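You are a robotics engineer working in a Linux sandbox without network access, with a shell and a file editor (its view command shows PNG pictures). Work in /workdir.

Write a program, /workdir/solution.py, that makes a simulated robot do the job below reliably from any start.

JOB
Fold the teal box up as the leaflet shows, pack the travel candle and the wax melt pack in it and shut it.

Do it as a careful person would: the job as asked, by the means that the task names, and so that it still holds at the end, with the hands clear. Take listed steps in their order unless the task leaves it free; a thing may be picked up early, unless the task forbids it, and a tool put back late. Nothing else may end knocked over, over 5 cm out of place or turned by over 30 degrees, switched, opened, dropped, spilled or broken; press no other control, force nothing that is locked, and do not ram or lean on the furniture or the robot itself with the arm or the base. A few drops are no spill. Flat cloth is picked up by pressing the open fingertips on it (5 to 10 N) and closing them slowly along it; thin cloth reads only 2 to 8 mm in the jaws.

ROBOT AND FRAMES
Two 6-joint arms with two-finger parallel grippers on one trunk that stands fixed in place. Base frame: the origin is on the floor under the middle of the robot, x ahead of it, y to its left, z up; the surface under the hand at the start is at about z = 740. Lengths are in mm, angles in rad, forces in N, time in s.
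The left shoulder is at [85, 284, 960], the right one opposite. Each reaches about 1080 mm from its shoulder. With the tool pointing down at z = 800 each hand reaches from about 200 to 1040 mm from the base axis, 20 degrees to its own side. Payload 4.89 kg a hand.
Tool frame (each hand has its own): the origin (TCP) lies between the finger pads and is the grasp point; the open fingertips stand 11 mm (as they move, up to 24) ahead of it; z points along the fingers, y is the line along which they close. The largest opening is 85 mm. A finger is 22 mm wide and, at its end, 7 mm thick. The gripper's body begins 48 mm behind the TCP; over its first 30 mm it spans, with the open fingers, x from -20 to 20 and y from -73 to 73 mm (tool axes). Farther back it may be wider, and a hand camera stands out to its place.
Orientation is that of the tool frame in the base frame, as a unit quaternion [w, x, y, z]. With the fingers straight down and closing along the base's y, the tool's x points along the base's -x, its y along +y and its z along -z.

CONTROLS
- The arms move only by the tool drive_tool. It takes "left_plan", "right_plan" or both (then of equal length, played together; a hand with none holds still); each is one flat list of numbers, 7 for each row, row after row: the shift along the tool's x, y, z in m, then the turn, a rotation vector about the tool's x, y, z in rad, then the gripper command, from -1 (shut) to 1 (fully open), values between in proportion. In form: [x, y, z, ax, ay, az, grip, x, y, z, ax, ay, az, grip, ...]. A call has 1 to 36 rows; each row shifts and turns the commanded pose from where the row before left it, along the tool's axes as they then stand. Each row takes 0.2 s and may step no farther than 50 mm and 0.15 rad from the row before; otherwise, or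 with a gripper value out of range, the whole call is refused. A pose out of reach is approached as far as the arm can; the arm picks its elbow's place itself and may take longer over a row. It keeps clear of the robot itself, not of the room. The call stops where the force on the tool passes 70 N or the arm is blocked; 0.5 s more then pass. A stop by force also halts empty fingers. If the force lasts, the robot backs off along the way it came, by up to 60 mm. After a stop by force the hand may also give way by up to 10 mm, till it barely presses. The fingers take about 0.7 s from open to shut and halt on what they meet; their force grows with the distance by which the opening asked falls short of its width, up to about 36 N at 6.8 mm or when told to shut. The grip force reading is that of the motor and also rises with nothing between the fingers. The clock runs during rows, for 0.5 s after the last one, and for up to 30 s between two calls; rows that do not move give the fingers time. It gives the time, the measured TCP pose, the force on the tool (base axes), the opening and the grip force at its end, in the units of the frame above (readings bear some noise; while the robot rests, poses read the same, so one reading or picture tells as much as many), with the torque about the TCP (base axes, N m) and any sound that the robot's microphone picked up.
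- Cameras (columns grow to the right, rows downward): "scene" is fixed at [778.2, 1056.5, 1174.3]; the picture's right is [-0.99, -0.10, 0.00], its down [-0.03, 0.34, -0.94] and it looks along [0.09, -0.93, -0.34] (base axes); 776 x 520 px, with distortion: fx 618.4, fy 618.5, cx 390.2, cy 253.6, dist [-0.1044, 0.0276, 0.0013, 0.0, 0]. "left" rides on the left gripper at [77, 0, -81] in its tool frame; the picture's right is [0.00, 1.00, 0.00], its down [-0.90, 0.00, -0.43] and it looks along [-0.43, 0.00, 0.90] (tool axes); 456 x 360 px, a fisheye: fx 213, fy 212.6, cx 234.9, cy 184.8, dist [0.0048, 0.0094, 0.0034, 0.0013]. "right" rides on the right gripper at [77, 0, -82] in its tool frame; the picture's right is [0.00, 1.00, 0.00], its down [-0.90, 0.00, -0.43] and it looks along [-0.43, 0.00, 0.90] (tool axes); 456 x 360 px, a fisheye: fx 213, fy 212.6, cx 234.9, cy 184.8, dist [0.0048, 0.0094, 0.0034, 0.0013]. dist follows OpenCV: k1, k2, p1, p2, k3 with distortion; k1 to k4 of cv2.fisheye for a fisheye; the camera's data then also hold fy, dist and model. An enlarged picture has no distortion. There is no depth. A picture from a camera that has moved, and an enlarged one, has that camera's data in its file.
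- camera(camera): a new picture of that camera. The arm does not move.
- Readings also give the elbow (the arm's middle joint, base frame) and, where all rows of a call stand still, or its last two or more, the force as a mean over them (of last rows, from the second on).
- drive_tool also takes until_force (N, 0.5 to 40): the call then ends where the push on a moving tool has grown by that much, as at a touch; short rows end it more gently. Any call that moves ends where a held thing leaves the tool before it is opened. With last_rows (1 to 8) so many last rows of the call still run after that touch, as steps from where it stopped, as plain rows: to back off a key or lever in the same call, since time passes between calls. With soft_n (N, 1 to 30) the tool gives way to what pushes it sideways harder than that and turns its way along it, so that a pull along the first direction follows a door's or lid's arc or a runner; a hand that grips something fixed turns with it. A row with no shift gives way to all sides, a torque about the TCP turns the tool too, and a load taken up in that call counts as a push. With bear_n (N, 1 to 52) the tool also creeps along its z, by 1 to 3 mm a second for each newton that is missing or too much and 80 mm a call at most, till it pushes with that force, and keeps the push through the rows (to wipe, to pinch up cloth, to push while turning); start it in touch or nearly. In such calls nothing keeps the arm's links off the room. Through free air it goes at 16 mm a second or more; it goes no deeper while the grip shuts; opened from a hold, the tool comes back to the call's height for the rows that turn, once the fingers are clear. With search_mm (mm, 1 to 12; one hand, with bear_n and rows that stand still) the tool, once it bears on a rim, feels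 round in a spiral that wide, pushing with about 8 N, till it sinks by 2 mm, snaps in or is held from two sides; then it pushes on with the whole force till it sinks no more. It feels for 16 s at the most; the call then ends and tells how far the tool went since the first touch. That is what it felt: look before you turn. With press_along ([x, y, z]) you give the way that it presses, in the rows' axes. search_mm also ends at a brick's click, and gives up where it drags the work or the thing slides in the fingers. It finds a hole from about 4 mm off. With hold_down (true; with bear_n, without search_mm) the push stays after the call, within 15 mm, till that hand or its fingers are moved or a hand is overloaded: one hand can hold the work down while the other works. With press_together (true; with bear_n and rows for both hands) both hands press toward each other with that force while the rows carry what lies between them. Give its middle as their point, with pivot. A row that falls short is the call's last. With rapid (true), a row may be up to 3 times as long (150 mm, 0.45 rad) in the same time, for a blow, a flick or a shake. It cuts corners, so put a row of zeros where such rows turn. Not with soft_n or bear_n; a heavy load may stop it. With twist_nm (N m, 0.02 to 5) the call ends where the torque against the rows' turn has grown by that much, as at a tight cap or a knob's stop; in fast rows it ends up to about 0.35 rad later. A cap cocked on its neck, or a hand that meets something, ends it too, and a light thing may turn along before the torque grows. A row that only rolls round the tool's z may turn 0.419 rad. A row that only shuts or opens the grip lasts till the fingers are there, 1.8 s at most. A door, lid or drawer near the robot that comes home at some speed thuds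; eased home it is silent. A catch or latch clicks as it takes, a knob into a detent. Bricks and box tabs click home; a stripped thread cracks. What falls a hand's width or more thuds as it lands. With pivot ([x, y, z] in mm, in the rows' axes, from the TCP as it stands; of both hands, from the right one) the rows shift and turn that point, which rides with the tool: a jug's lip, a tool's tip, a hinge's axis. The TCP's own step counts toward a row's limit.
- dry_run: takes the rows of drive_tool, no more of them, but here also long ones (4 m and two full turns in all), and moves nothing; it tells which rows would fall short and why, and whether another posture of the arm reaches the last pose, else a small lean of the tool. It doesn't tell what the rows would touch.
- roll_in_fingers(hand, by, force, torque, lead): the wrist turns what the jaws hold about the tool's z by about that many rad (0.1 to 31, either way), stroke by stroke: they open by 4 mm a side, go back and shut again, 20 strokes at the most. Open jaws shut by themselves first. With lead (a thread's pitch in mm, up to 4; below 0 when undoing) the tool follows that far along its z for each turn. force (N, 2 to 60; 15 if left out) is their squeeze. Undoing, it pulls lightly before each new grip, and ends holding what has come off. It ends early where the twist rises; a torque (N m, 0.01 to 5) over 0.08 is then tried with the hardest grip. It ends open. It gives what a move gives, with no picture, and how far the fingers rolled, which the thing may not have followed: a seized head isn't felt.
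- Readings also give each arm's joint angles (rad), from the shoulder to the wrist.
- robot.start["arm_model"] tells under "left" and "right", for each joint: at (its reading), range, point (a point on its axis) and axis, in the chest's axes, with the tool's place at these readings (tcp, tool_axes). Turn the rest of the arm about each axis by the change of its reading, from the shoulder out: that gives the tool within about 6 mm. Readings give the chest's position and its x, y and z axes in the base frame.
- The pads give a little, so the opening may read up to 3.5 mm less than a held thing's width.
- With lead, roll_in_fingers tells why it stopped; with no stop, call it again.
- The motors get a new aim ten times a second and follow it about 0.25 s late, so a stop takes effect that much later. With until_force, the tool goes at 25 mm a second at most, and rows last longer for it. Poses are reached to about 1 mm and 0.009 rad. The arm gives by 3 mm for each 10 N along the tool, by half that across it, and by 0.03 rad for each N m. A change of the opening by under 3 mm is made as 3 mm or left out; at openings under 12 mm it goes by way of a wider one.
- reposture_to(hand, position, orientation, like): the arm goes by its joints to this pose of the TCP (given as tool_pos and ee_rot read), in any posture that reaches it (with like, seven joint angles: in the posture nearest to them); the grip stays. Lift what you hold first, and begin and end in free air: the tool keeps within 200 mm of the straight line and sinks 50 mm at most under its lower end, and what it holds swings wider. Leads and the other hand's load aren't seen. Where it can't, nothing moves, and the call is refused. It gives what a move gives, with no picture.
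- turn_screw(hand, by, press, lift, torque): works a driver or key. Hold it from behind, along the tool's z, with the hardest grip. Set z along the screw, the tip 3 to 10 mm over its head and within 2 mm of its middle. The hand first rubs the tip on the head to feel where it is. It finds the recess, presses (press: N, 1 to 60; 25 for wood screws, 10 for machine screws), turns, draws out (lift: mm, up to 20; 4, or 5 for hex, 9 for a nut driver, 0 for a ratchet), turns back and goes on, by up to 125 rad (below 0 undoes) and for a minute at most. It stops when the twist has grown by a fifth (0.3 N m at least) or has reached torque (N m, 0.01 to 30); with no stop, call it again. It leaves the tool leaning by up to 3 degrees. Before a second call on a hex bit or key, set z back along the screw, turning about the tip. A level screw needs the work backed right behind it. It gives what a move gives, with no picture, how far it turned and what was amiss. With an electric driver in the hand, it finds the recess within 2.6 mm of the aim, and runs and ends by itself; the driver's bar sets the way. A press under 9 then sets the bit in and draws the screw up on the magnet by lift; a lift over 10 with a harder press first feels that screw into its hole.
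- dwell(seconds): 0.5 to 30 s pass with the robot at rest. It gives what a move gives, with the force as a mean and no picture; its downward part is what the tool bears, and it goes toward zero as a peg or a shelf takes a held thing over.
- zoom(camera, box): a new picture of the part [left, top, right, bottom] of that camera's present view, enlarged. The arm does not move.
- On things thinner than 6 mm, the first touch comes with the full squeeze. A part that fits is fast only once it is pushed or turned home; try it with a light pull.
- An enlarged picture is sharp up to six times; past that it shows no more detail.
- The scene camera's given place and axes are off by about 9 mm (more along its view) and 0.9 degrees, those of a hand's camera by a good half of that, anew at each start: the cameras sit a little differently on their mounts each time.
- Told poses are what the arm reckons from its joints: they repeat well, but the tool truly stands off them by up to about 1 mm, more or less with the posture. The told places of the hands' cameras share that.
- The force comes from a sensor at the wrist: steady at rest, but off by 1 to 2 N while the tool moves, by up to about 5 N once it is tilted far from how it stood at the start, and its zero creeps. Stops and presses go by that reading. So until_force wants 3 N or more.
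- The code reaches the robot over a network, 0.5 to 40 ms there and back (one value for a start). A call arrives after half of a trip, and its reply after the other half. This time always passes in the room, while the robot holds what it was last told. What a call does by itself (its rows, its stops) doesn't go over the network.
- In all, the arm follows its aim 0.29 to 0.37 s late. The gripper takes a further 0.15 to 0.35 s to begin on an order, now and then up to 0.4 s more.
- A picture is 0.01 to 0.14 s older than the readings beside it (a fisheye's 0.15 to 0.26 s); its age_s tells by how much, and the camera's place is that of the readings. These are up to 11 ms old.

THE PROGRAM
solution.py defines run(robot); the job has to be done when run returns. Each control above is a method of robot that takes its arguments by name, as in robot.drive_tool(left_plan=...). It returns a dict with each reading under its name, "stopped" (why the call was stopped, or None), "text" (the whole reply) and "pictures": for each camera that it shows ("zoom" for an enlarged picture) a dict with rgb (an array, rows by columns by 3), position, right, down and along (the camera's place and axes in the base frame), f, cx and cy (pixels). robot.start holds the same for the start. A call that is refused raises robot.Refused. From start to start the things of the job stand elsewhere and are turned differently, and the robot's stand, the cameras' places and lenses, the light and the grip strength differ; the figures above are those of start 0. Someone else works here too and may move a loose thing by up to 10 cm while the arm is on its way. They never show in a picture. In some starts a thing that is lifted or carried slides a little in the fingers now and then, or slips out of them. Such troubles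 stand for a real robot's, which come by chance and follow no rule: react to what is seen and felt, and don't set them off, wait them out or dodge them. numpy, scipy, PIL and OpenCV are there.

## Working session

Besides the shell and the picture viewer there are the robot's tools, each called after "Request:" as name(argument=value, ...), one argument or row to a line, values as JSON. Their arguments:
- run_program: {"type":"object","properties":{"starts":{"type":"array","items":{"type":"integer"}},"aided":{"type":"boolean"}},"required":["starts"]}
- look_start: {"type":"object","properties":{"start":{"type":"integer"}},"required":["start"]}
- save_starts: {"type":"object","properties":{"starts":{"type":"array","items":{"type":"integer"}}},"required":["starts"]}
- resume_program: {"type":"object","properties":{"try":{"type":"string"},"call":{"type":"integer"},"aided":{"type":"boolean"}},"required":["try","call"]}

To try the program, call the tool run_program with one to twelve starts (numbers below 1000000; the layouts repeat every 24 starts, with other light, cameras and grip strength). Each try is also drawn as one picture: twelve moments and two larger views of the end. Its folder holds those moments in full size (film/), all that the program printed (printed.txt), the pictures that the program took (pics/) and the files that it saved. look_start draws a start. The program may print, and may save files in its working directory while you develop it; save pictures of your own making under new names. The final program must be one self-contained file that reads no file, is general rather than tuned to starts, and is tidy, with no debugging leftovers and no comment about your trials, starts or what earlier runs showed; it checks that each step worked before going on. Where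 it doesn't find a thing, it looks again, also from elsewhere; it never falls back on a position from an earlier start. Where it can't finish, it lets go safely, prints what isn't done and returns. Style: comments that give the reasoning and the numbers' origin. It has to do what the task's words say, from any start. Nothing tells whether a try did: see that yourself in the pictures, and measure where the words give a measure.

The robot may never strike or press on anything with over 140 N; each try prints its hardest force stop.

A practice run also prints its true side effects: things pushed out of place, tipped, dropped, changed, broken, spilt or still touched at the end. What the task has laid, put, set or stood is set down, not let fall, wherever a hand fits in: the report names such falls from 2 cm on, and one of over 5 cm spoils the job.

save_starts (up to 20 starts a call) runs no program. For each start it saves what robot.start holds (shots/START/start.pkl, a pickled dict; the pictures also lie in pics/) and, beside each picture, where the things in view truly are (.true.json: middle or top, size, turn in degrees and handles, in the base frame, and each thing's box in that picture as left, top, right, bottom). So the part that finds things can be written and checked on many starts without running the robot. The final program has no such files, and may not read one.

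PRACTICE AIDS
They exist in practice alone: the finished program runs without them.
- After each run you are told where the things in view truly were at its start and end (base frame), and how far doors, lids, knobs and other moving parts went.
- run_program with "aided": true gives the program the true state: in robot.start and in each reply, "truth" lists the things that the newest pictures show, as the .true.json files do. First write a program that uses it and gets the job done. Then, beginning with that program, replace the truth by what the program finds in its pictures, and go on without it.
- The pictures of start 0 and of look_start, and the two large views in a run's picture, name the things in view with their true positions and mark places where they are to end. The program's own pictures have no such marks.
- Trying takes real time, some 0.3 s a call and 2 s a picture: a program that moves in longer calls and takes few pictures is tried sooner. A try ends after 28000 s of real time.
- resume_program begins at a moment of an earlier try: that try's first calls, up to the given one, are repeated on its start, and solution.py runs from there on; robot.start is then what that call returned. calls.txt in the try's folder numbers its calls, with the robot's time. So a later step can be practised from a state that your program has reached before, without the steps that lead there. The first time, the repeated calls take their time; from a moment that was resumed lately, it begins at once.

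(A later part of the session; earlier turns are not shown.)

```bash
cd /workdir; ls; ls dev; head -10 runs/036_start4/printed.txt | cut -c1-400
```

```text
__pycache__
dev
pics
runs
shots
solution.py
start0
e1.py
e10.py
e11.py
e12.py
e13.py
e2.py
e3.py
e4.py
e5.py
e6.py
e7.py
e8.py
e9.py
edge0.py
kin.py
last.sh
lib.py
lib0.py
mk.sh
model.py
mosaic.py
steps.py
steps_v1.py
vis.py
lean45 fwd-15:  y-220:390 y-120:371 y-40:315 y40:328
lean45 fwd  0:  y-220:334 y-120:315 y-40:265 y40:246
lean45 fwd 10:  y-220:302 y-120:284 y-40:246 y40:246
lean30 fwd-15:  y-220:396 y-120:334 y-40:246 y40:246
lean30 fwd  0:  y-220:334 y-120:290 y-40:246 y40:246
lean30 fwd 10:  y-220:290 y-120:246 y-40:246 y40:246
lean10 fwd-15:  y-220:359 y-120:246 y-40:246 y40:246
lean10 fwd  0:  y-220:284 y-120:246 y-40:246 y40:246
lean10 fwd 10:  y-220:246 y-120:246 y-40:246 y40:246
right hand would fall short: row 1 (row 1: the arm would meet the robot's body; short by 3.0 mm and 0.0 rad; no clear posture reaches the last pose from here; it does with the tool turned by [0.0, 0.262, 0.052] rad about the base axes)
```

```bash
cd /workdir; cat dev/lib.py; cat dev/model.py
```

```text
import numpy as np, cv2, json, pickle, os
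from scipy.spatial.transform import Rotation as Rot
rad=np.radians
def V(*a): return np.array(a,float)
def unit(v): v=np.asarray(v,float); return v/np.linalg.norm(v)
def q2R(q): return Rot.from_quat([q[1],q[2],q[3],q[0]]).as_matrix()
def R2q(R):
    q=Rot.from_matrix(R).as_quat(); return [float(q[3]),float(q[0]),float(q[1]),float(q[2])]
def rv2R(v): return Rot.from_rotvec(v).as_matrix()
def R2rv(R): return Rot.from_matrix(R).as_rotvec()
def Rx(d): return rv2R([rad(d),0,0])
def Ry(d): return rv2R([0,rad(d),0])
def Rz(d): return rv2R([0,0,rad(d)])
def hdir(d): return V(np.cos(rad(d)),np.sin(rad(d)),0)
def aim(cam,lean=0,to=0):
    """tool down with the camera toward azimuth cam, then wrist leaning by lean deg toward azimuth to"""
    R=Rz(cam)@np.diag([1.,-1,-1])
    return rv2R(rad(lean)*hdir(to+90))@R
def reach(w): return 11+np.sqrt(57.5**2-(w/2-5.7)**2)-44.1
class Frame:
    def __init__(s,x,y,yaw,z=740.): s.o=V(x,y,z); s.yaw=yaw; s.R=Rz(yaw)
    def pt(s,p): return s.o+s.R@np.asarray(p,float)
    def inv(s,p): return s.R.T@(np.asarray(p,float)-s.o)
    def tip(s,p,R,w=0.):
        Rw=s.R@R; return (s.pt(p)-Rw[:,2]*reach(w),Rw,w)
class Counted:
    def __init__(s,r,g): s.r=r; s.g=g; s.start=r.start
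    def __getattr__(s,k):
        def f(**kw):
            s.g.n+=1; return getattr(s.r,k)(**kw)
        return f
class Rig:
    def __init__(s,robot):
        s.robot=Counted(robot,s); s.last=robot.start; s.cmd={}; s.n=0
        for h in('left','right'):
            w=s.last[h+'_grip_width']
            s.cmd[h]=s.pose(h)+(0. if w<5 else min(85.,w),)
    def pose(s,h): return (V(*s.last[h+'_tool_pos']),q2R(s.last[h+'_ee_rot']))
    def force(s,h): return V(*s.last.get(h+'_mean force',s.last[h+'_ft_force']))
    def sync(s,h): s.cmd[h]=s.pose(h)+(s.cmd[h][2],)
    def tip(s,h):
        p,R=s.pose(h); return p+R[:,2]*reach(s.last[h+'_grip_width'])
    def move(s,left=None,right=None,step=30.,turn=0.13,hold=0,**kw):
        paths={h:([p] if isinstance(p,tuple) else list(p)) for h,p in(('left',left),('right',right)) if p is not None}
        m=max(len(p) for p in paths.values())
        seq={h:[] for h in paths}; cur={h:s.cmd[h] for h in paths}
        for i in range(m):
            goal={h:p[min(i,len(p)-1)] for h,p in paths.items()}
            rv={h:R2rv(cur[h][1].T@goal[h][1]) for h in paths}
            n=max(1,*[int(np.ceil(max(np.linalg.norm(goal[h][0]-cur[h][0])/step,np.linalg.norm(rv[h])/turn)-1e-6)) for h in paths])
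            for h in paths:
                for k in range(1,n+1):
                    seq[h].append((cur[h][0]+(goal[h][0]-cur[h][0])*k/n,cur[h][1]@rv2R(rv[h]*k/n),goal[h][2]))
            cur=goal
        for h in seq: seq[h]+=[seq[h][-1]]*hold
        N=len(next(iter(seq.values())))
        for a in range(0,N,36):
            args={}
            for h in seq:
                rows=[];p,R,_=s.cmd[h]
                for p1,R1,w in seq[h][a:a+36]:
                    rows+=list(R.T@(p1-p)/1000)+list(R2rv(R.T@R1))+[float(np.clip(w/42.5-1,-1,1))]; p,R=p1,R1
                args[h+'_plan']=[float(x) for x in rows]; s.cmd[h]=(p,R,w)
            s.last=s.robot.drive_tool(**args,**kw)
            short=[k+': '+str(v) for k,v in s.last.items() if 'reach' in k or 'short' in str(k)]
            if short: print('SHORT',short)
            if s.last['stopped'] or short:
                if s.last['stopped'] and 'as was asked' not in s.last['stopped']: print('STOP',s.last['stopped'][:200])
                for h in seq: s.sync(h)
                if not ('until_force' in kw and 'as was asked' in (s.last['stopped'] or '')): raise RuntimeError('move failed')
                return False
        return True
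    def shift(s,h,d,w=None,**kw):
        p,R,w0=s.cmd[h]; return s.move(**{h:(p+np.asarray(d,float),R,w0 if w is None else w)},**kw)
    def press(s,h,n,rows=5):
        p,R,w=s.cmd[h]
        s.last=s.robot.drive_tool(**{h+'_plan':[0,0,0,0,0,0,w/42.5-1]*rows},bear_n=n,hold_down=True,press_along=[float(x) for x in R.T@V(0,0,-1)])
        s.sync(h)
    def wait(s,t): s.last=s.robot.dwell(seconds=t)
SH={'left side':'LS','right side':'RS','left front ear':'LF','right front ear':'RF','left back ear':'LB','right back ear':'RB','front wall':'FW','wall top':'WT','inner wall':'IW','back wall':'BW','lid':'LID','left lid wing':'LW','right lid wing':'RW','lid flap':'FL'}
def truth(r):
    T={t['name']:t for t in r.get('truth',[])}
    return T
def boxframe(r):
    b=truth(r)['teal box']; return Frame(b['centre'][0],b['centre'][1],b['yaw'])
def rep(g,tag,B=None,hands=('left','right')):
    T=truth(g.last); b=T.get('teal box',{})
    a=' '.join(f"{v}={T['teal box '+k]['now']:.0f}" for k,v in SH.items() if 'teal box '+k in T and abs(T['teal box '+k]['now'])>0.5 and not (v in('LS','RS','LF','RF','FW') and abs(T['teal box '+k]['now']-90)<1.5 and getattr(g,'quiet',0)) and not (v in('WT','IW') and getattr(g,'quiet',0)>1))
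    f=lambda v:'('+','.join(f'{x:.1f}' for x in v)+')'
    ex=''
    for h in hands:
        ex+=f" {h[0].upper()}"+(f(B.inv(g.tip(h))) if B else '')+'F'+f(B.R.T@g.force(h) if B else g.force(h))
    print(f"{tag} t={g.last['time']:.0f} box={[int(x) for x in b.get('centre',[])]},{b.get('yaw',0):.0f},{b.get('tilt',0):.0f} {a} |{ex}")
def snap(g,P,half=130,cam='scene'):
    c=g.robot.start['pictures'].get('scene') or getattr(g,'sc',None)
    if c is None: c=g.sc=g.robot.camera(camera='scene')['pictures']['scene']
    P=np.asarray(P)-c['position']; z=P@c['along']
    u=c['cx']+c['f']*(P@c['right'])/z;v=c['cy']+c['f']*(P@c['down'])/z; a=half*c['f']/z
    return g.robot.zoom(camera='scene',box=[int(max(0,u-1.5*a)),int(max(0,v-a)),int(min(775,u+1.5*a)),int(min(519,v+a))])
# name: (parent, point on the crease, direction away from it, outline) in the flat blank
def _panels():
    P={'base':(None,None,None,[(-81.5,-64),(81.5,-64),(81.5,64),(-81.5,64)])}
    sym=lambda half:half+[(-x,y) for x,y in half[::-1]]
    P['FW']=('base',(0,-64),(0,-1),sym([(82,-64),(82,-105.3)]))
    P['WT']=('FW',(0,-105.3),(0,-1),sym([(79,-105.3),(79,-112.1)]))
    P['IW']=('WT',(0,-112.1),(0,-1),sym([(79,-112.1),(76,-152),(61,-152),(58,-155),(30,-155),(27,-152)]))
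    P['BW']=('base',(0,64),(0,1),sym([(82,64),(82,105.3)]))
    P['LID']=('BW',(0,105.3),(0,1),sym([(78,105.3),(78,223.2)]))
    P['FL']=('LID',(0,223.2),(0,1),sym([(72,223.2),(60.5,256)]))
    for s,c in((1,'R'),(-1,'L')):
        m=lambda pts:[(s*x,y) for x,y in pts]
        P[c+'S']=('base',(s*81.5,0),(s,0),m([(81.5,-61),(123,-61),(123,61),(81.5,61)]))
        P[c+'F']=(c+'S',(s*103,-61),(0,-1),m([(85,-61),(121.5,-61),(121.5,-93),(111,-113.5),(85,-113.5)]))
        P[c+'B']=(c+'S',(s*103,61),(0,1),m([(85,61),(121.5,61),(121.5,90),(112,108.5),(85,108.5)]))
        P[c+'W']=('LID',(s*77,165),(s,0),m([(77,109),(80,109),(90,113.5),(100,126),(110.5,146),(110.5,204),(77,216.5)]))
    return P
PANELS=_panels()
def place(name,A):
    """rotation and shift that take flat-blank points of a panel to the box frame"""
    parent,h,d,_=PANELS[name]
    if parent is None: return np.eye(3),np.zeros(3)
    R0,t0=place(parent,A); h=V(*h,1.5); R=rv2R(rad(A.get(name,0))*np.cross(V(*d,0),V(0,0,1)))
    return R0@R,t0+R0@(h-R@h)
def inside(poly,p):
    poly=np.asarray(poly,float); a=poly; b=np.roll(poly,-1,0); x,y=p[:,0,None],p[:,1,None]
    with np.errstate(all='ignore'):
        return (((a[:,1]>y)!=(b[:,1]>y))&(x<a[:,0]+(y-a[:,1])*(b[:,0]-a[:,0])/(b[:,1]-a[:,1]))).sum(1)%2==1
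_h=np.arange(0,60,1.); _u=np.linspace(-1,1,9)
def finger_points(sign=0,w=0):
    hx=np.interp(_h,[0,37,45,60],[11,11,19.5,19.5]); hy=np.interp(_h,[0,2,7,14,37,45,60],[5.5,7.5,9,15,17,30,42])
    Y=(lambda y,v:sign*(w/2+y*(v+1)/2)) if sign else (lambda y,v:y*v)
    return np.array([(x*u,Y(y,v),-h) for h,x,y in zip(_h,hx,hy) for u in _u for v in _u if abs(u)==1 or abs(v)==1 or h==0])
FINGER=finger_points()
def bearing(name,A,uv,R,gap=0.,pts=None):
    """tip of the shut fingers that lie against the outer face of a panel, over its point uv"""
    Rp,t=place(name,A); q=(FINGER if pts is None else pts)@(Rp.T@R).T+V(*uv,0)
    over=inside(PANELS[name][3],q)
    return t+Rp@V(*uv,-q[over,2].max()-gap)
```

```bash
cd /workdir; cat dev/steps.py
```

```text
LR={1:'R',-1:'L'}
def hand(B,s): return 'right' if s*B.R[1,0]<0 else 'left'
def angs(g):
    T=truth(g.last); return {v:T['teal box '+k]['now'] for k,v in SH.items() if 'teal box '+k in T}
def go(g,h,*t,**kw): return g.move(**{h:list(t)},**kw)
def mark(g,tag): print('## call',g.n,tag)
def lift(g,h,dz=70):
    g.shift(h,[0,0,dz]); g.sync(h)
def look(g,cam):
    g.robot.camera(camera=cam)
def std(s,out=30,fwd=0):
    """camera inward, wrist leaning to the hand's own side, and toward box +y"""
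    return Rx(-fwd)@aim(90+90*s,out,90-90*s)
def steer(g,B,G,pl,pr,n=8):
    W=Frame(0,0,0); P={'left':pl,'right':pr}; R={'left':aim(180,10,90),'right':aim(180,10,-90)}
    T=lambda F,z,dy=0:{h:W.tip([*F.pt([*P[h],0])[:2],z],Rz(dy)@R[h]) for h in P}
    g.move(**T(B,70)); g.move(**T(B,12))
    z={}
    for h in P:
        g.sync(h); g.shift(h,[0,0,-15],until_force=5,step=4); g.shift(h,[0,0,2]); z[h]=g.cmd[h][0][2]-2
    c=(V(*pl,0)+V(*pr,0))/2; c0,c1=B.pt(c),G.pt(c); path={h:[] for h in P}
    for t in np.linspace(0,1,9):
        yaw=B.yaw+t*(G.yaw-B.yaw); o=c0+t*(c1-c0)-Rz(yaw)@c
        for h,v in T(Frame(o[0],o[1],yaw),0,t*(G.yaw-B.yaw)).items(): path[h].append((V(*v[0][:2],z[h]-1.5),v[1],0.))
    g.move(**{h:p[0] for h,p in path.items()},hold=1); rep(g,'pressed',B)
    g.move(**path,step=10,turn=0.06); rep(g,'moved',G)
    g.move(**{h:(g.cmd[h][0]+V(0,0,80),)+g.cmd[h][1:] for h in P}); g.sync('left'); g.sync('right')
def hold(g,B,s,x,y,n=25,lean=35,fwd=0,z=3):
    h=hand(B,s); R=std(s,lean,fwd)
    go(g,h,B.tip([x,y,z+72],R),B.tip([x,y,z+19],R)); g.sync(h)
    g.shift(h,[0,0,-18],until_force=5,step=4); g.press(h,n)
def away(g,B,s,y=-10):
    h=hand(B,s); p=B.inv(g.tip(h)); R=B.R.T@g.cmd[h][1]
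    go(g,h,B.tip([p[0],p[1],max(p[2],85)],R,g.cmd[h][2]),B.tip([s*150,y,95],std(s,35))); g.sync(h)
def sweep(g,B,h,name,A,uv,Rf,a0,a1,n=None):
    out=[]
    for a in np.linspace(a0,a1,n or max(2,int(abs(a1-a0)/8)+1)):
        R=Rf(a) if callable(Rf) else Rf
        out.append(B.tip(bearing(name,{**A,name:a},uv(a) if callable(uv) else uv,R),R))
    return out
def off(B,t,d): return (t[0]+B.R@np.asarray(d,float),)+t[1:]
def side(g,B,s,to=172):
    h=hand(B,s); R=std(s,45); name=LR[s]+'S'; S=lambda a,b:sweep(g,B,h,name,{},lambda a:(s*np.interp(a,[0,70],[124,114]),np.interp(a,[60,120],[-45,5])),R,a,b)
    p=S(-4,0)[0]
    go(g,h,off(B,p,[s*30,0,90]),off(B,p,[s*30,0,0]),p); g.sync(h)
    for a,b in((-4,135),(135,148),(148,160),(160,to)):
        go(g,h,*S(a,b),step=8 if a<100 else 2); rep(g,f'side {b}',B,[h])
    g.wait(5); rep(g,'held',B,[h]); look(g,hand(B,-s))
    P=S(to,75); go(g,h,*P,off(B,P[-1],[s*10,0,35]),step=15); rep(g,'side free',B,[h])
def ear(g,B,s,e,to=122):
    h=hand(B,s); A=angs(g); name=LR[s]+('F' if e<0 else 'B'); R=lambda a:std(s,np.interp(a,[90,150],[20,5]),e*np.interp(a,[90,150],[25,5]))
    S=lambda a,b:sweep(g,B,h,name,A,(s*100,e*98),R,a,b)
    a0=A[name]-14; p=S(a0,0)[0]
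    go(g,h,off(B,p,[s*10,0,70]),off(B,p,[s*10,0,0]),p); g.sync(h)
    for a,b in((a0,to),):
        go(g,h,*S(a,b),step=8); rep(g,f'ear {b}',B,[h])
    g.wait(3); rep(g,'held',B,[h])
    P=S(to,50); go(g,h,*P,off(B,P[-1],[0,0,50]),step=15); rep(g,'ear free',B,[h])

def front(g,B,s=1):
    h=hand(B,s); R=std(s,45,-15); S=lambda a,b:sweep(g,B,h,'FW',{},lambda a:(s*np.interp(a,[0,60],[82,70]),-96),R,a,b)
    p=S(-5,0)[0]
    go(g,h,off(B,p,[s*40,-15,90]),off(B,p,[s*40,-15,0]),p); g.sync(h)
    for a,b in((-5,30),(30,60),(60,92)):
        go(g,h,*S(a,b),step=8); rep(g,f'front {b}',B,[h])
    g.wait(3); rep(g,'held',B,[h])
def chainpose(B,fw,a,x=35,v=-132,w=0.,out=25,s=1):
    Rp,t=place('IW',{'FW':fw,'WT':a/2,'IW':a/2})
    return B.tip(t+Rp@V(s*x,v,1.5),std(s,out,fw+a-90),w)
def crease(g,B,h='right'):
    R=std(1,25); C=lambda *a,**k:chainpose(B,*a,**k)
    go(g,h,off(B,g.cmd[h],[0,-45,-10]),off(B,g.cmd[h],[35,-45,-5]),B.tip([110,-120,110],R,85),B.tip([35,-100,110],R,85),B.tip([35,-100,50],R,85))
    go(g,h,B.tip([35,-75,62],R,85),C(88,0,w=40),step=10); go(g,h,C(88,0),hold=4); rep(g,'pinched',B,[h]); print(g.last[h+'_grip_width'])
    go(g,h,*[C(88-60*t,104*t) for t in np.linspace(0,1,9)],step=8); rep(g,'creased',B,[h]); g.wait(3); look(g,'left')
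    go(g,h,*[C(28+56*t,104-52*t) for t in np.linspace(0,1,9)],step=8); rep(g,'upright',B,[h]); g.wait(2); look(g,'left')
    go(g,h,*[C(84-30*t,52+5*t) for t in np.linspace(0,1,4)],step=8); go(g,h,C(54,57,w=35),hold=2); go(g,h,C(54,57,v=-180,w=35)); rep(g,'let go',B,[h])

def turn(g,B,G,s=-1):
    h=hand(B,s); R=std(s,0); p=[0,-60.6,18]
    go(g,h,B.tip([0,-60.6,90],R,35),B.tip(p,R,35)); g.sync(h); go(g,h,B.tip(p,R,0),hold=3); g.sync(h); rep(g,'pinched',B,[h])
    c=V(0,60,0); P=[]
    for t in np.linspace(0,1,19):
        yaw=B.yaw+t*(G.yaw-B.yaw); o=B.pt(c)+t*(G.pt(c)-B.pt(c))-Rz(yaw)@c
        P.append(Frame(o[0],o[1],yaw).tip(p,R,0))
    go(g,h,*P); rep(g,'turned',G,[h]); go(g,h,G.tip(p,R,35),hold=3); go(g,h,G.tip([0,-60.6,110],R,35))
    go(g,h,G.tip([-s*60,0,130],Rz(-90*s)@R),G.tip([-s*150,60,110],std(-s,35)))
def wing(g,B,s,to=168):
    h=hand(B,s); R=std(s,45); name=LR[s]+'W'; S=lambda a,b:sweep(g,B,h,name,{},lambda a:(s*np.interp(a,[0,70],[111.5,103]),np.interp(a,[60,120],[192,172])),R,a,b)
    p=S(-4,0)[0]
    go(g,h,off(B,p,[s*30,0,90]),off(B,p,[s*30,0,0]),p); g.sync(h)
    go(g,h,*S(-4,to),step=8); g.wait(4); rep(g,'held',B,[h])
    P=S(to,80); go(g,h,*P,off(B,P[-1],[s*10,0,35]),step=15); rep(g,'wing free',B,[h])
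def flap(g,B,s,to=105):
    h=hand(B,s); S=lambda a,b:sweep(g,B,h,'FL',{},lambda a:(s*np.interp(a,[0,50],[62,54]),249),lambda a:std(s,45,15),a,b)
    p=S(-6,0)[0]
    go(g,h,off(B,p,[s*40,20,90]),off(B,p,[s*40,20,0]),p); g.sync(h)
    for a,b in((-6,45),(45,to)):
        go(g,h,*S(a,b),step=8); rep(g,f'flap {b}',B,[h])
    g.wait(3); rep(g,'held',B,[h])
    P=S(to,40); go(g,h,*P,off(B,P[-1],[s*30,10,35]),step=15); rep(g,'flap free',B,[h])
def lidpose(B,s,bw,lid,uv,R,gap=0.): return B.tip(bearing('LID',{'BW':bw,'LID':lid},uv,R,gap),R)
def raise_back(g,B,s,to=92):
    h=hand(B,s); R=std(s,45,10)
    L=lambda a:lidpose(B,s,a,0,(s*np.interp(a,[0,70],[79,60]),195),R)
    p=L(-3)
    go(g,h,off(B,p,[s*50,0,90]),off(B,p,[s*50,0,0]),p); g.sync(h)
    for a,b in((-3,30),(30,60),(60,to)):
        go(g,h,*[L(t) for t in np.linspace(a,b,6)],step=15); rep(g,f'back {b}',B,[h])
    g.wait(3); rep(g,'held',B,[h]); look(g,hand(B,-s))
    P=[L(t) for t in np.linspace(to,40,6)]; go(g,h,*P,off(B,P[-1],[s*60,10,0]),step=15); rep(g,'back free',B,[h])

def carry(g,h,B,G,R,c=(0,0,0)):
    p=[0,-60.6,18]; c=V(*c); P=[]
    go(g,h,B.tip([0,-60.6,90],R,35),B.tip(p,R,35)); g.sync(h); go(g,h,B.tip(p,R,0),hold=3); g.sync(h); rep(g,'pinched',B,[h])
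    for t in np.linspace(0,1,13):
        yaw=B.yaw+t*(G.yaw-B.yaw); o=B.pt(c)+t*(G.pt(c)-B.pt(c))-Rz(yaw)@c
        P.append(Frame(o[0],o[1],yaw).tip(p,R,0))
    go(g,h,*P); rep(g,'turned',G,[h]); go(g,h,G.tip(p,R,35),hold=3); go(g,h,G.tip([0,-60.6,120],R,35))
def pack(g,B,h,name,width,cam0,cam1,xy,z):
    W=Frame(0,0,0); c={'travel candle':(817,123),'wax melt pack':(739,-315)}[name]; w=width+20
    go(g,h,W.tip([c[0],c[1],130],aim(cam0),w)); g.sync(h); go(g,h,W.tip([c[0],c[1],z],aim(cam0),width+20)); f0=g.force(h)
    t=g.cmd[h]; go(g,h,(t[0],t[1],width-6),hold=4); print('width',g.last[h+'_grip_width'])
    g.shift(h,[0,0,110]); g.wait(1); print('weight',g.force(h)-f0); zz=t[0][2]
    p=B.pt([*xy,0]); go(g,h,(V(p[0],p[1],zz+110),aim(cam1),width-6),(V(p[0],p[1],zz+8),aim(cam1),width-6)); g.sync(h)
    g.shift(h,[0,0,-10],until_force=5,step=3); g.shift(h,[0,0,1]); g.shift(h,[0,0,0],w=width+8,hold=3); g.shift(h,[0,0,120])
def closer(B,gam,w=55.,zr=36.,push=0.):
    """open jaws: rear tip on the back wall, front tip on the lid that stands gam over shut"""
    u=V(0,-np.cos(rad(gam)),np.sin(rad(gam))); o=V(0,64,42.8)+1.5*V(0,u[2],-u[1]); r=V(0,65.5-push,zr)
    b=(o-r)@u; f=o+u*(-b+np.sqrt(b*b-(o-r)@(o-r)+w*w))
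    return (f+r)/2,np.degrees(np.arctan2(f[2]-r[2],r[1]-f[1])),np.linalg.norm(f-o)
def shut(g,B,P='left',S='right',w=55.):
    cam=180 if P=='left' else 0
    RP=lambda be:aim(cam,be,90); RS=lambda le:aim(90,le,-90)
    def Sp(y,z,le=30,ws=30): return B.tip(V(0,y,z)-11*V(0,np.cos(rad(le)),np.sin(rad(le))),RS(le),ws)
    def Pc(gam,push=0.): p,be,_=closer(B,gam,w,push=push); return B.tip(p,RP(be),w)
    _,be,a=closer(B,45,w); half=w/2*V(0,np.cos(rad(be)),-np.sin(rad(be)))
    def Pl(gam):
        u=V(0,-np.cos(rad(gam)),np.sin(rad(gam))); n=V(0,u[2],-u[1])
        return B.tip(V(0,64,42.8)+a*u+n*(1.5+max(0,7*np.sin(rad(gam-be))))+half,RP(be),w)
    p0=B.tip(V(0,215,78)+half,RP(be),w)
    g.move(**{S:[Sp(-110,120,40),Sp(-80,36,40),Sp(-66,36,40)],P:[off(B,p0,[0,20,110]),off(B,p0,[0,20,0]),p0]}); rep(g,'ready',B); look(g,S)
    go(g,P,Pl(90),step=12); rep(g,'upright',B)
    for q in(75,60,45): go(g,P,Pl(q+7),Pl(q),step=6); rep(g,f'lid {q}',B)
    go(g,P,Pc(38,1),Pc(30,1),step=5); rep(g,'lid 30',B); look(g,S); mark(g,'half')
    def Fl(gam,phi,r=24):
        Rp,t=place('FL',{'BW':90,'LID':90-gam,'FL':phi}); q=t+Rp@V(0,223.2+r,0); return q[1],q[2]
    f0=angs(g).get('FL',45)-10; y,z=Fl(30,f0)
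    go(g,S,Sp(-110,45,40),Sp(-110,z+10),Sp(y,z+10),Sp(y,z),step=15); rep(g,'at flap',B)
    for a0,a1 in((f0,75),(75,105)):
        go(g,S,*[Sp(*Fl(30,t)) for t in np.linspace(a0,a1,5)],step=5); rep(g,f'tuck {a1}',B)
    look(g,S)
    for gam,(y,z) in((24,Fl(24,106)),(18,(-50,55)),(15,(-51,52.5)),(11,(-52.5,52.5))):
        g.move(**{P:Pc(gam),S:Sp(y,z)},step=3); rep(g,f'in {gam}',B)
    look(g,S); go(g,S,Sp(-80,58),step=5); rep(g,'tucker off',B)
    for gam in(5,0,-2): go(g,P,Pc(gam),step=3); rep(g,f'in {gam}',B)
    g.wait(3); look(g,S); g.move(**{P:[off(B,Pc(0),[0,8,8]),off(B,Pc(0),[0,60,120])],S:Sp(-140,140)},step=8); rep(g,'free',B)
    for i in range(3): g.wait(20); rep(g,'later',B,[])
    look(g,S); snap(g,B.pt([0,0,30]))
def lock(g,B,h='right'):
    W=45; pts=finger_points(1,W)
    def P(a,fw=90):
        R=std(1,10,np.interp(a,[20,120],[-15,0])); wt=min(a*.6,85)
        return B.tip(bearing('IW',{'FW':fw,'WT':wt,'IW':a-wt},(20,-143),R,pts=pts*[1,1,1]-[0,W/2,0])-R[:,1]*W/2,R,W)
    go(g,h,off(B,g.cmd[h],[0,-45,-10]),off(B,P(0),[40,-60,-45]),off(B,P(0),[0,-50,-30]),P(0),step=15); rep(g,'up',B,[h])
    for a in (60,100,130,150):
        go(g,h,P(a-20),P(a-10),P(a),step=8); rep(g,f'roll {a}',B,[h])
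    R=std(1,10)
    for yi,z,w in ((-43,12,24),(-48,14,19),(-52,16,15),(-56,18,5)):
        go(g,h,B.tip([20,yi-max(w,9)/2,z],R,w),step=2,hold=3); rep(g,f'w {w} {g.last[h+"_grip_width"]}',B,[h])
    go(g,h,B.tip([20,-60.6,12],R,5),step=2,hold=3); rep(g,f'down {g.last[h+"_grip_width"]}',B,[h])
    go(g,h,B.tip([20,-60.6,14],R,30),step=3,hold=6)
    go(g,h,B.tip([20,-60.6,90],R,40)); rep(g,'free',B,[h]); look(g,'left')
```

```bash
cd /workdir; for f in e10 e11 e12 kin vis edge0; do echo "--- $f"; cat dev/$f.py; done; cat dev/last.sh dev/mk.sh dev/mosaic.py
```

```text
--- e10
def run(robot):
    g=Rig(robot); g.quiet=1; B=boxframe(g.last)
    flap(g,B,1); away(g,B,1,180); away(g,B,-1,140); B=boxframe(g.last)
    for s in(-1,1):
        away(g,B,s,60); hold(g,B,-s,-s*25,0,15); ear(g,B,s,1,160); away(g,B,s,60)
        if s<0: away(g,B,-s,60)
    away(g,B,-1); B=boxframe(g.last)
    away(g,B,1,195); hold(g,B,-1,-10,10,25,15,-25); raise_back(g,B,1,100); away(g,B,-1); g.shift('right',[0,-150,0]); B=boxframe(g.last); mark(g,'raised')
    go(g,'left',B.tip([170,170,200],std(1,20)),B.tip([60,-60,200],std(1,0))); 
    carry(g,'left',B,Frame(533+110,-30,0),std(1,0)); B=boxframe(g.last); mark(g,'B')
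    pack(g,B,'left','travel candle',53,180,180,(30,4),8); g.shift('left',[-60,300,60])
    pack(g,B,'right','wax melt pack',42,-130-90,90,(-32,6),6); rep(g,'packed',B); look(g,'right'); mark(g,'packed')
--- e11
def run(robot):
    g=Rig(robot); g.quiet=2; B=Frame(643,-30,0)
    shut(g,B)
--- e12
def run(robot):
    g=Rig(robot); B=boxframe(g.last); edge={694:471,720:481,777:577,716:524}[int(round(B.o[0]))]; G=Frame(edge,0,-90)
    for i in range(2):
        B=boxframe(g.last); steer(g,B,G,(-102,85),(102,85))
    B=boxframe(g.last); mark(g,'placed')
    for s in(1,-1):
        away(g,B,s); hold(g,B,-s,-s*10,25); side(g,B,s); away(g,B,s)
        ear(g,B,s,-1,160); look(g,hand(B,-s)); away(g,B,s); away(g,B,-s); B=boxframe(g.last); mark(g,'side')
    hold(g,B,-1,-5,12,30,28,28); front(g,B); mark(g,'front'); B=boxframe(g.last); lock(g,B)
--- kin
import sys; sys.path.insert(0,'/workdir/dev')
from lib import *
class Arm:
    def __init__(s,m,chest=V(0,0,960)):
        k=[0,1,3,4,5,6]
        s.at=np.array(m['at'])[k]; s.rng=np.array(m['range'])[k]; s.pt=np.array(m['point'])[k]+chest
        s.ax=np.array([unit(m['axis'][i]) for i in k]); s.tcp=V(*m['tcp'])+chest
        s.R0=Rot.from_matrix(np.array(m['tool_axes']).T).as_matrix()
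    def fk(s,q):
        R=np.eye(3);t=np.zeros(3);P=[];A=[]
        for i in range(6):
            P.append(R@s.pt[i]+t);A.append(R@s.ax[i])
            Ri=rv2R(s.ax[i]*(q[i]-s.at[i])); t=R@(s.pt[i]-Ri@s.pt[i])+t; R=R@Ri
        return R@s.tcp+t,R@s.R0,np.array(P),np.array(A)
    def ik(s,p,R,q=None,it=60):
        q=(s.at if q is None else q).copy()
        for _ in range(it):
            p0,R0,P,A=s.fk(q); e=np.r_[(p-p0)/300,R2rv(R@R0.T)]
            if np.abs(e).max()<5e-4: return q,True
            J=np.vstack([np.cross(A,p0-P).T/300,A.T])
            d=J.T@np.linalg.solve(J@J.T+1e-4*np.eye(6),e); d*=min(1,0.3/np.abs(d).max())
            q=np.clip(q+d,s.rng[:,0],s.rng[:,1])
        return q,False
    def balls(s,q,w=0):
        p,R,P,A=s.fk(q); out=[]
        def cap(a,b,r):
            n=max(2,int(np.linalg.norm(b-a)/(r*.5))+1)
            for t in np.linspace(0,1,n): out.append(np.r_[a+(b-a)*t,r])
        cap(P[2],P[3],45); cap(P[3]+unit(P[3]-P[4])*15,P[4]-unit(P[3]-P[4])*-0,45)
        wc=p-R[:,2]*242; cap(P[4]+unit(P[4]-wc)*20,wc,45); cap(wc-R[:,2]*15,p-R[:,2]*105,43)
        T=lambda *v:p+R@V(*v); tip=reach(w)
        for sg in(1,-1):
            cap(T(0,sg*(w/2+3),tip-8),T(0,sg*(w/2+3),tip-37),9)
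            cap(T(0,sg*(w/2+17),tip-50),T(0,sg*48,-72),16)
        cap(T(0,0,-75),T(0,0,-100),32); cap(T(84,0,-94),T(40,0,-120),20); cap(T(-52,0,-95),T(-52,0,-125),22)
        return np.array(out)
def gap(a,b): return (np.linalg.norm(a[:,None,:3]-b[None,:,:3],axis=2)-a[:,None,3]-b[None,:,3]).min()
_d=pickle.load(open('/workdir/shots/0/start.pkl','rb'))
ARM={h:Arm(_d['arm_model'][h]) for h in('left','right')}
def check(L,Rr,q=None):
    o={};b={}
    for h,t in(('left',L),('right',Rr)):
        qq,ok=ARM[h].ik(t[0],t[1],None if q is None else q[h]); o[h]=qq; b[h]=ARM[h].balls(qq,t[2]); o[h+'ok']=ok
    o['gap']=gap(b['left'],b['right']); o['low']=min((b[h][:,2]-b[h][:,3]).min() for h in b)-740
    return o
--- vis
import numpy as np, cv2, json
def project(c,P):
    P=np.asarray(P,float)-np.array(c['position'])
    x=P@np.array(c['right']);y=P@np.array(c['down']);z=P@np.array(c['along'])
    a=x/z;b=y/z;f=c['f'];fy=c.get('fy',f);m=c.get('model');d=c.get('dist')
    if m=='fisheye':
        r=np.hypot(x,y);t=np.arctan2(r,z);td=t*(1+d[0]*t**2+d[1]*t**4+d[2]*t**6+d[3]*t**8)
        a=x/np.maximum(r,1e-9)*td;b=y/np.maximum(r,1e-9)*td
    elif d is not None:
        r2=a*a+b*b;k=1+d[0]*r2+d[1]*r2**2+d[4]*r2**3
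        a,b=a*k+2*d[2]*a*b+d[3]*(r2+2*a*a),b*k+d[2]*(r2+2*b*b)+2*d[3]*a*b
    return np.stack([f*a+c['cx'],fy*b+c['cy']],-1)
def rect(fn,c0,yaw,xr,yr,s,z=743):
    c=json.load(open(fn[:-4]+'.json'));im=cv2.imread(fn)
    X,Y=np.meshgrid(np.arange(xr[0],xr[1],1/s),np.arange(yr[1],yr[0],-1/s))
    ca,sa=np.cos(yaw),np.sin(yaw)
    P=np.stack([c0[0]+ca*X-sa*Y,c0[1]+sa*X+ca*Y,np.full_like(X,z)],-1)
    uv=project(c,P).astype(np.float32)
    return cv2.remap(im,uv[...,0],uv[...,1],cv2.INTER_CUBIC)
--- edge0
import sys,pickle,json,glob; sys.path.insert(0,'dev')
from vis import *
E={}
for n in range(24):
    s=pickle.load(open(f'shots/{n}/start.pkl','rb'))
    xs=np.arange(400,720,1.); X,Y=np.meshgrid(xs,np.arange(-500,500,4.),indexing='ij'); P=np.stack([X,Y,np.full_like(X,740)],-1); S=[]
    for h in('left','right'):
        c=s['pictures'][h]; uv=project(c,P).astype(np.float32); r=cv2.remap(c['rgb'].astype(np.float32),uv[...,0],uv[...,1],cv2.INTER_LINEAR)
        L=np.log(r+5); ok=(r.min(-1)>70)&(r[...,0]>0.85*r[...,1])
        k=5; d=L[2*k:]-L[:-2*k]; o=ok[2*k:]&ok[:-2*k]
        d[~o]=np.nan; m=np.nan_to_num(np.nanmedian(d,1)); S.append(m)
    sc=[cv2.GaussianBlur((abs(m.mean(1))+3*(m[:,0]-m[:,2]))[:,None],(0,0),2)[:,0] for m in S]
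    t=np.minimum(*sc); i=t.argmax(); t2=t.copy(); t2[max(0,i-15):i+15]=0
    z=[t['centre'][2] for f in glob.glob(f'shots/{n}/pics/*.true.json') for t in json.load(open(f))['things'] if t['name']=='teal box'] 
    print(n,xs[i+5],[xs[q.argmax()+5] for q in sc],round(t.max(),3),round(t2.max(),3),np.round(S[0][i],2),z[:1],s['arm_model']['left']['point'][0]); E[n]=xs[i+5]
print(E); print(s['arm_model']['left']['range'])
#!/bin/bash
# print last run's output and build a sheet of its pictures
cd /workdir; d=$(ls -dt runs/* | head -1); echo $d; cat $d/printed.txt | tail -${2:-80}
python3 - "$d" "${1:-3}" <<'PY'
import sys,glob,cv2,numpy as np
d=sys.argv[1];nc=int(sys.argv[2])
f=[x for x in sorted(glob.glob(d+'/pics/*.png')) if not x.split('/')[-1].startswith('000')][-12:]
if f:
    W=1500//nc;H=W*2//3;ims=[]
    for x in f:
        im=cv2.imread(x);s=min(W/im.shape[1],H/im.shape[0]);im=cv2.resize(im,None,fx=s,fy=s,interpolation=cv2.INTER_AREA)
        o=np.zeros((H,W,3),np.uint8);o[:im.shape[0],:im.shape[1]]=im[:H,:W];o=(255*(o/255.)**0.75).astype(np.uint8);cv2.putText(o,x.split('/')[-1][:-4],(4,14),0,0.5,(0,0,255));ims.append(o)
    while len(ims)%nc: ims.append(np.zeros((H,W,3),np.uint8))
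    cv2.imwrite('pics/sheet.png',np.vstack([np.hstack(ims[i:i+nc]) for i in range(0,len(ims),nc)]))
PY
#!/bin/bash
cd /workdir; cat dev/lib.py "$@" > solution.py; python3 -m py_compile solution.py
import sys,pickle; sys.path.insert(0,'dev')
from vis import *
out=[]
for n in range(24):
    s=pickle.load(open(f'shots/{n}/start.pkl','rb'))
    X,Y=np.meshgrid(np.arange(1350,350,-4.),np.arange(750,-750,-4.),indexing='ij'); P=np.stack([X,Y,np.full_like(X,741)],-1)
    best=np.full(X.shape,1e9); im=np.zeros(X.shape+(3,),np.uint8)
    for h in('left','right'):
        c=s['pictures'][h]; uv=project(c,P).astype(np.float32); r=cv2.remap(c['rgb'],uv[...,0],uv[...,1],cv2.INTER_LINEAR)
        d=np.hypot(X-c['position'][0],Y-c['position'][1])+1000*(r.max(-1)<75)
        im[d<best]=r[d<best]; best=np.minimum(best,d)
    im=im[...,::-1].copy()
    for x in range(400,1350,100): cv2.line(im,(0,(1350-x)//4),(8 if x%500 else 20,(1350-x)//4),(0,0,255))
    for y in range(-700,750,100): cv2.line(im,((750-y)//4,249),((750-y)//4,241 if y else 230),(0,0,255))
    cv2.putText(im,str(n),(25,16),0,.6,(0,0,255),2); out.append(im)
cv2.imwrite('pics/mosaic.png',np.vstack([np.hstack(out[i:i+4]) for i in range(0,24,4)]))
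```

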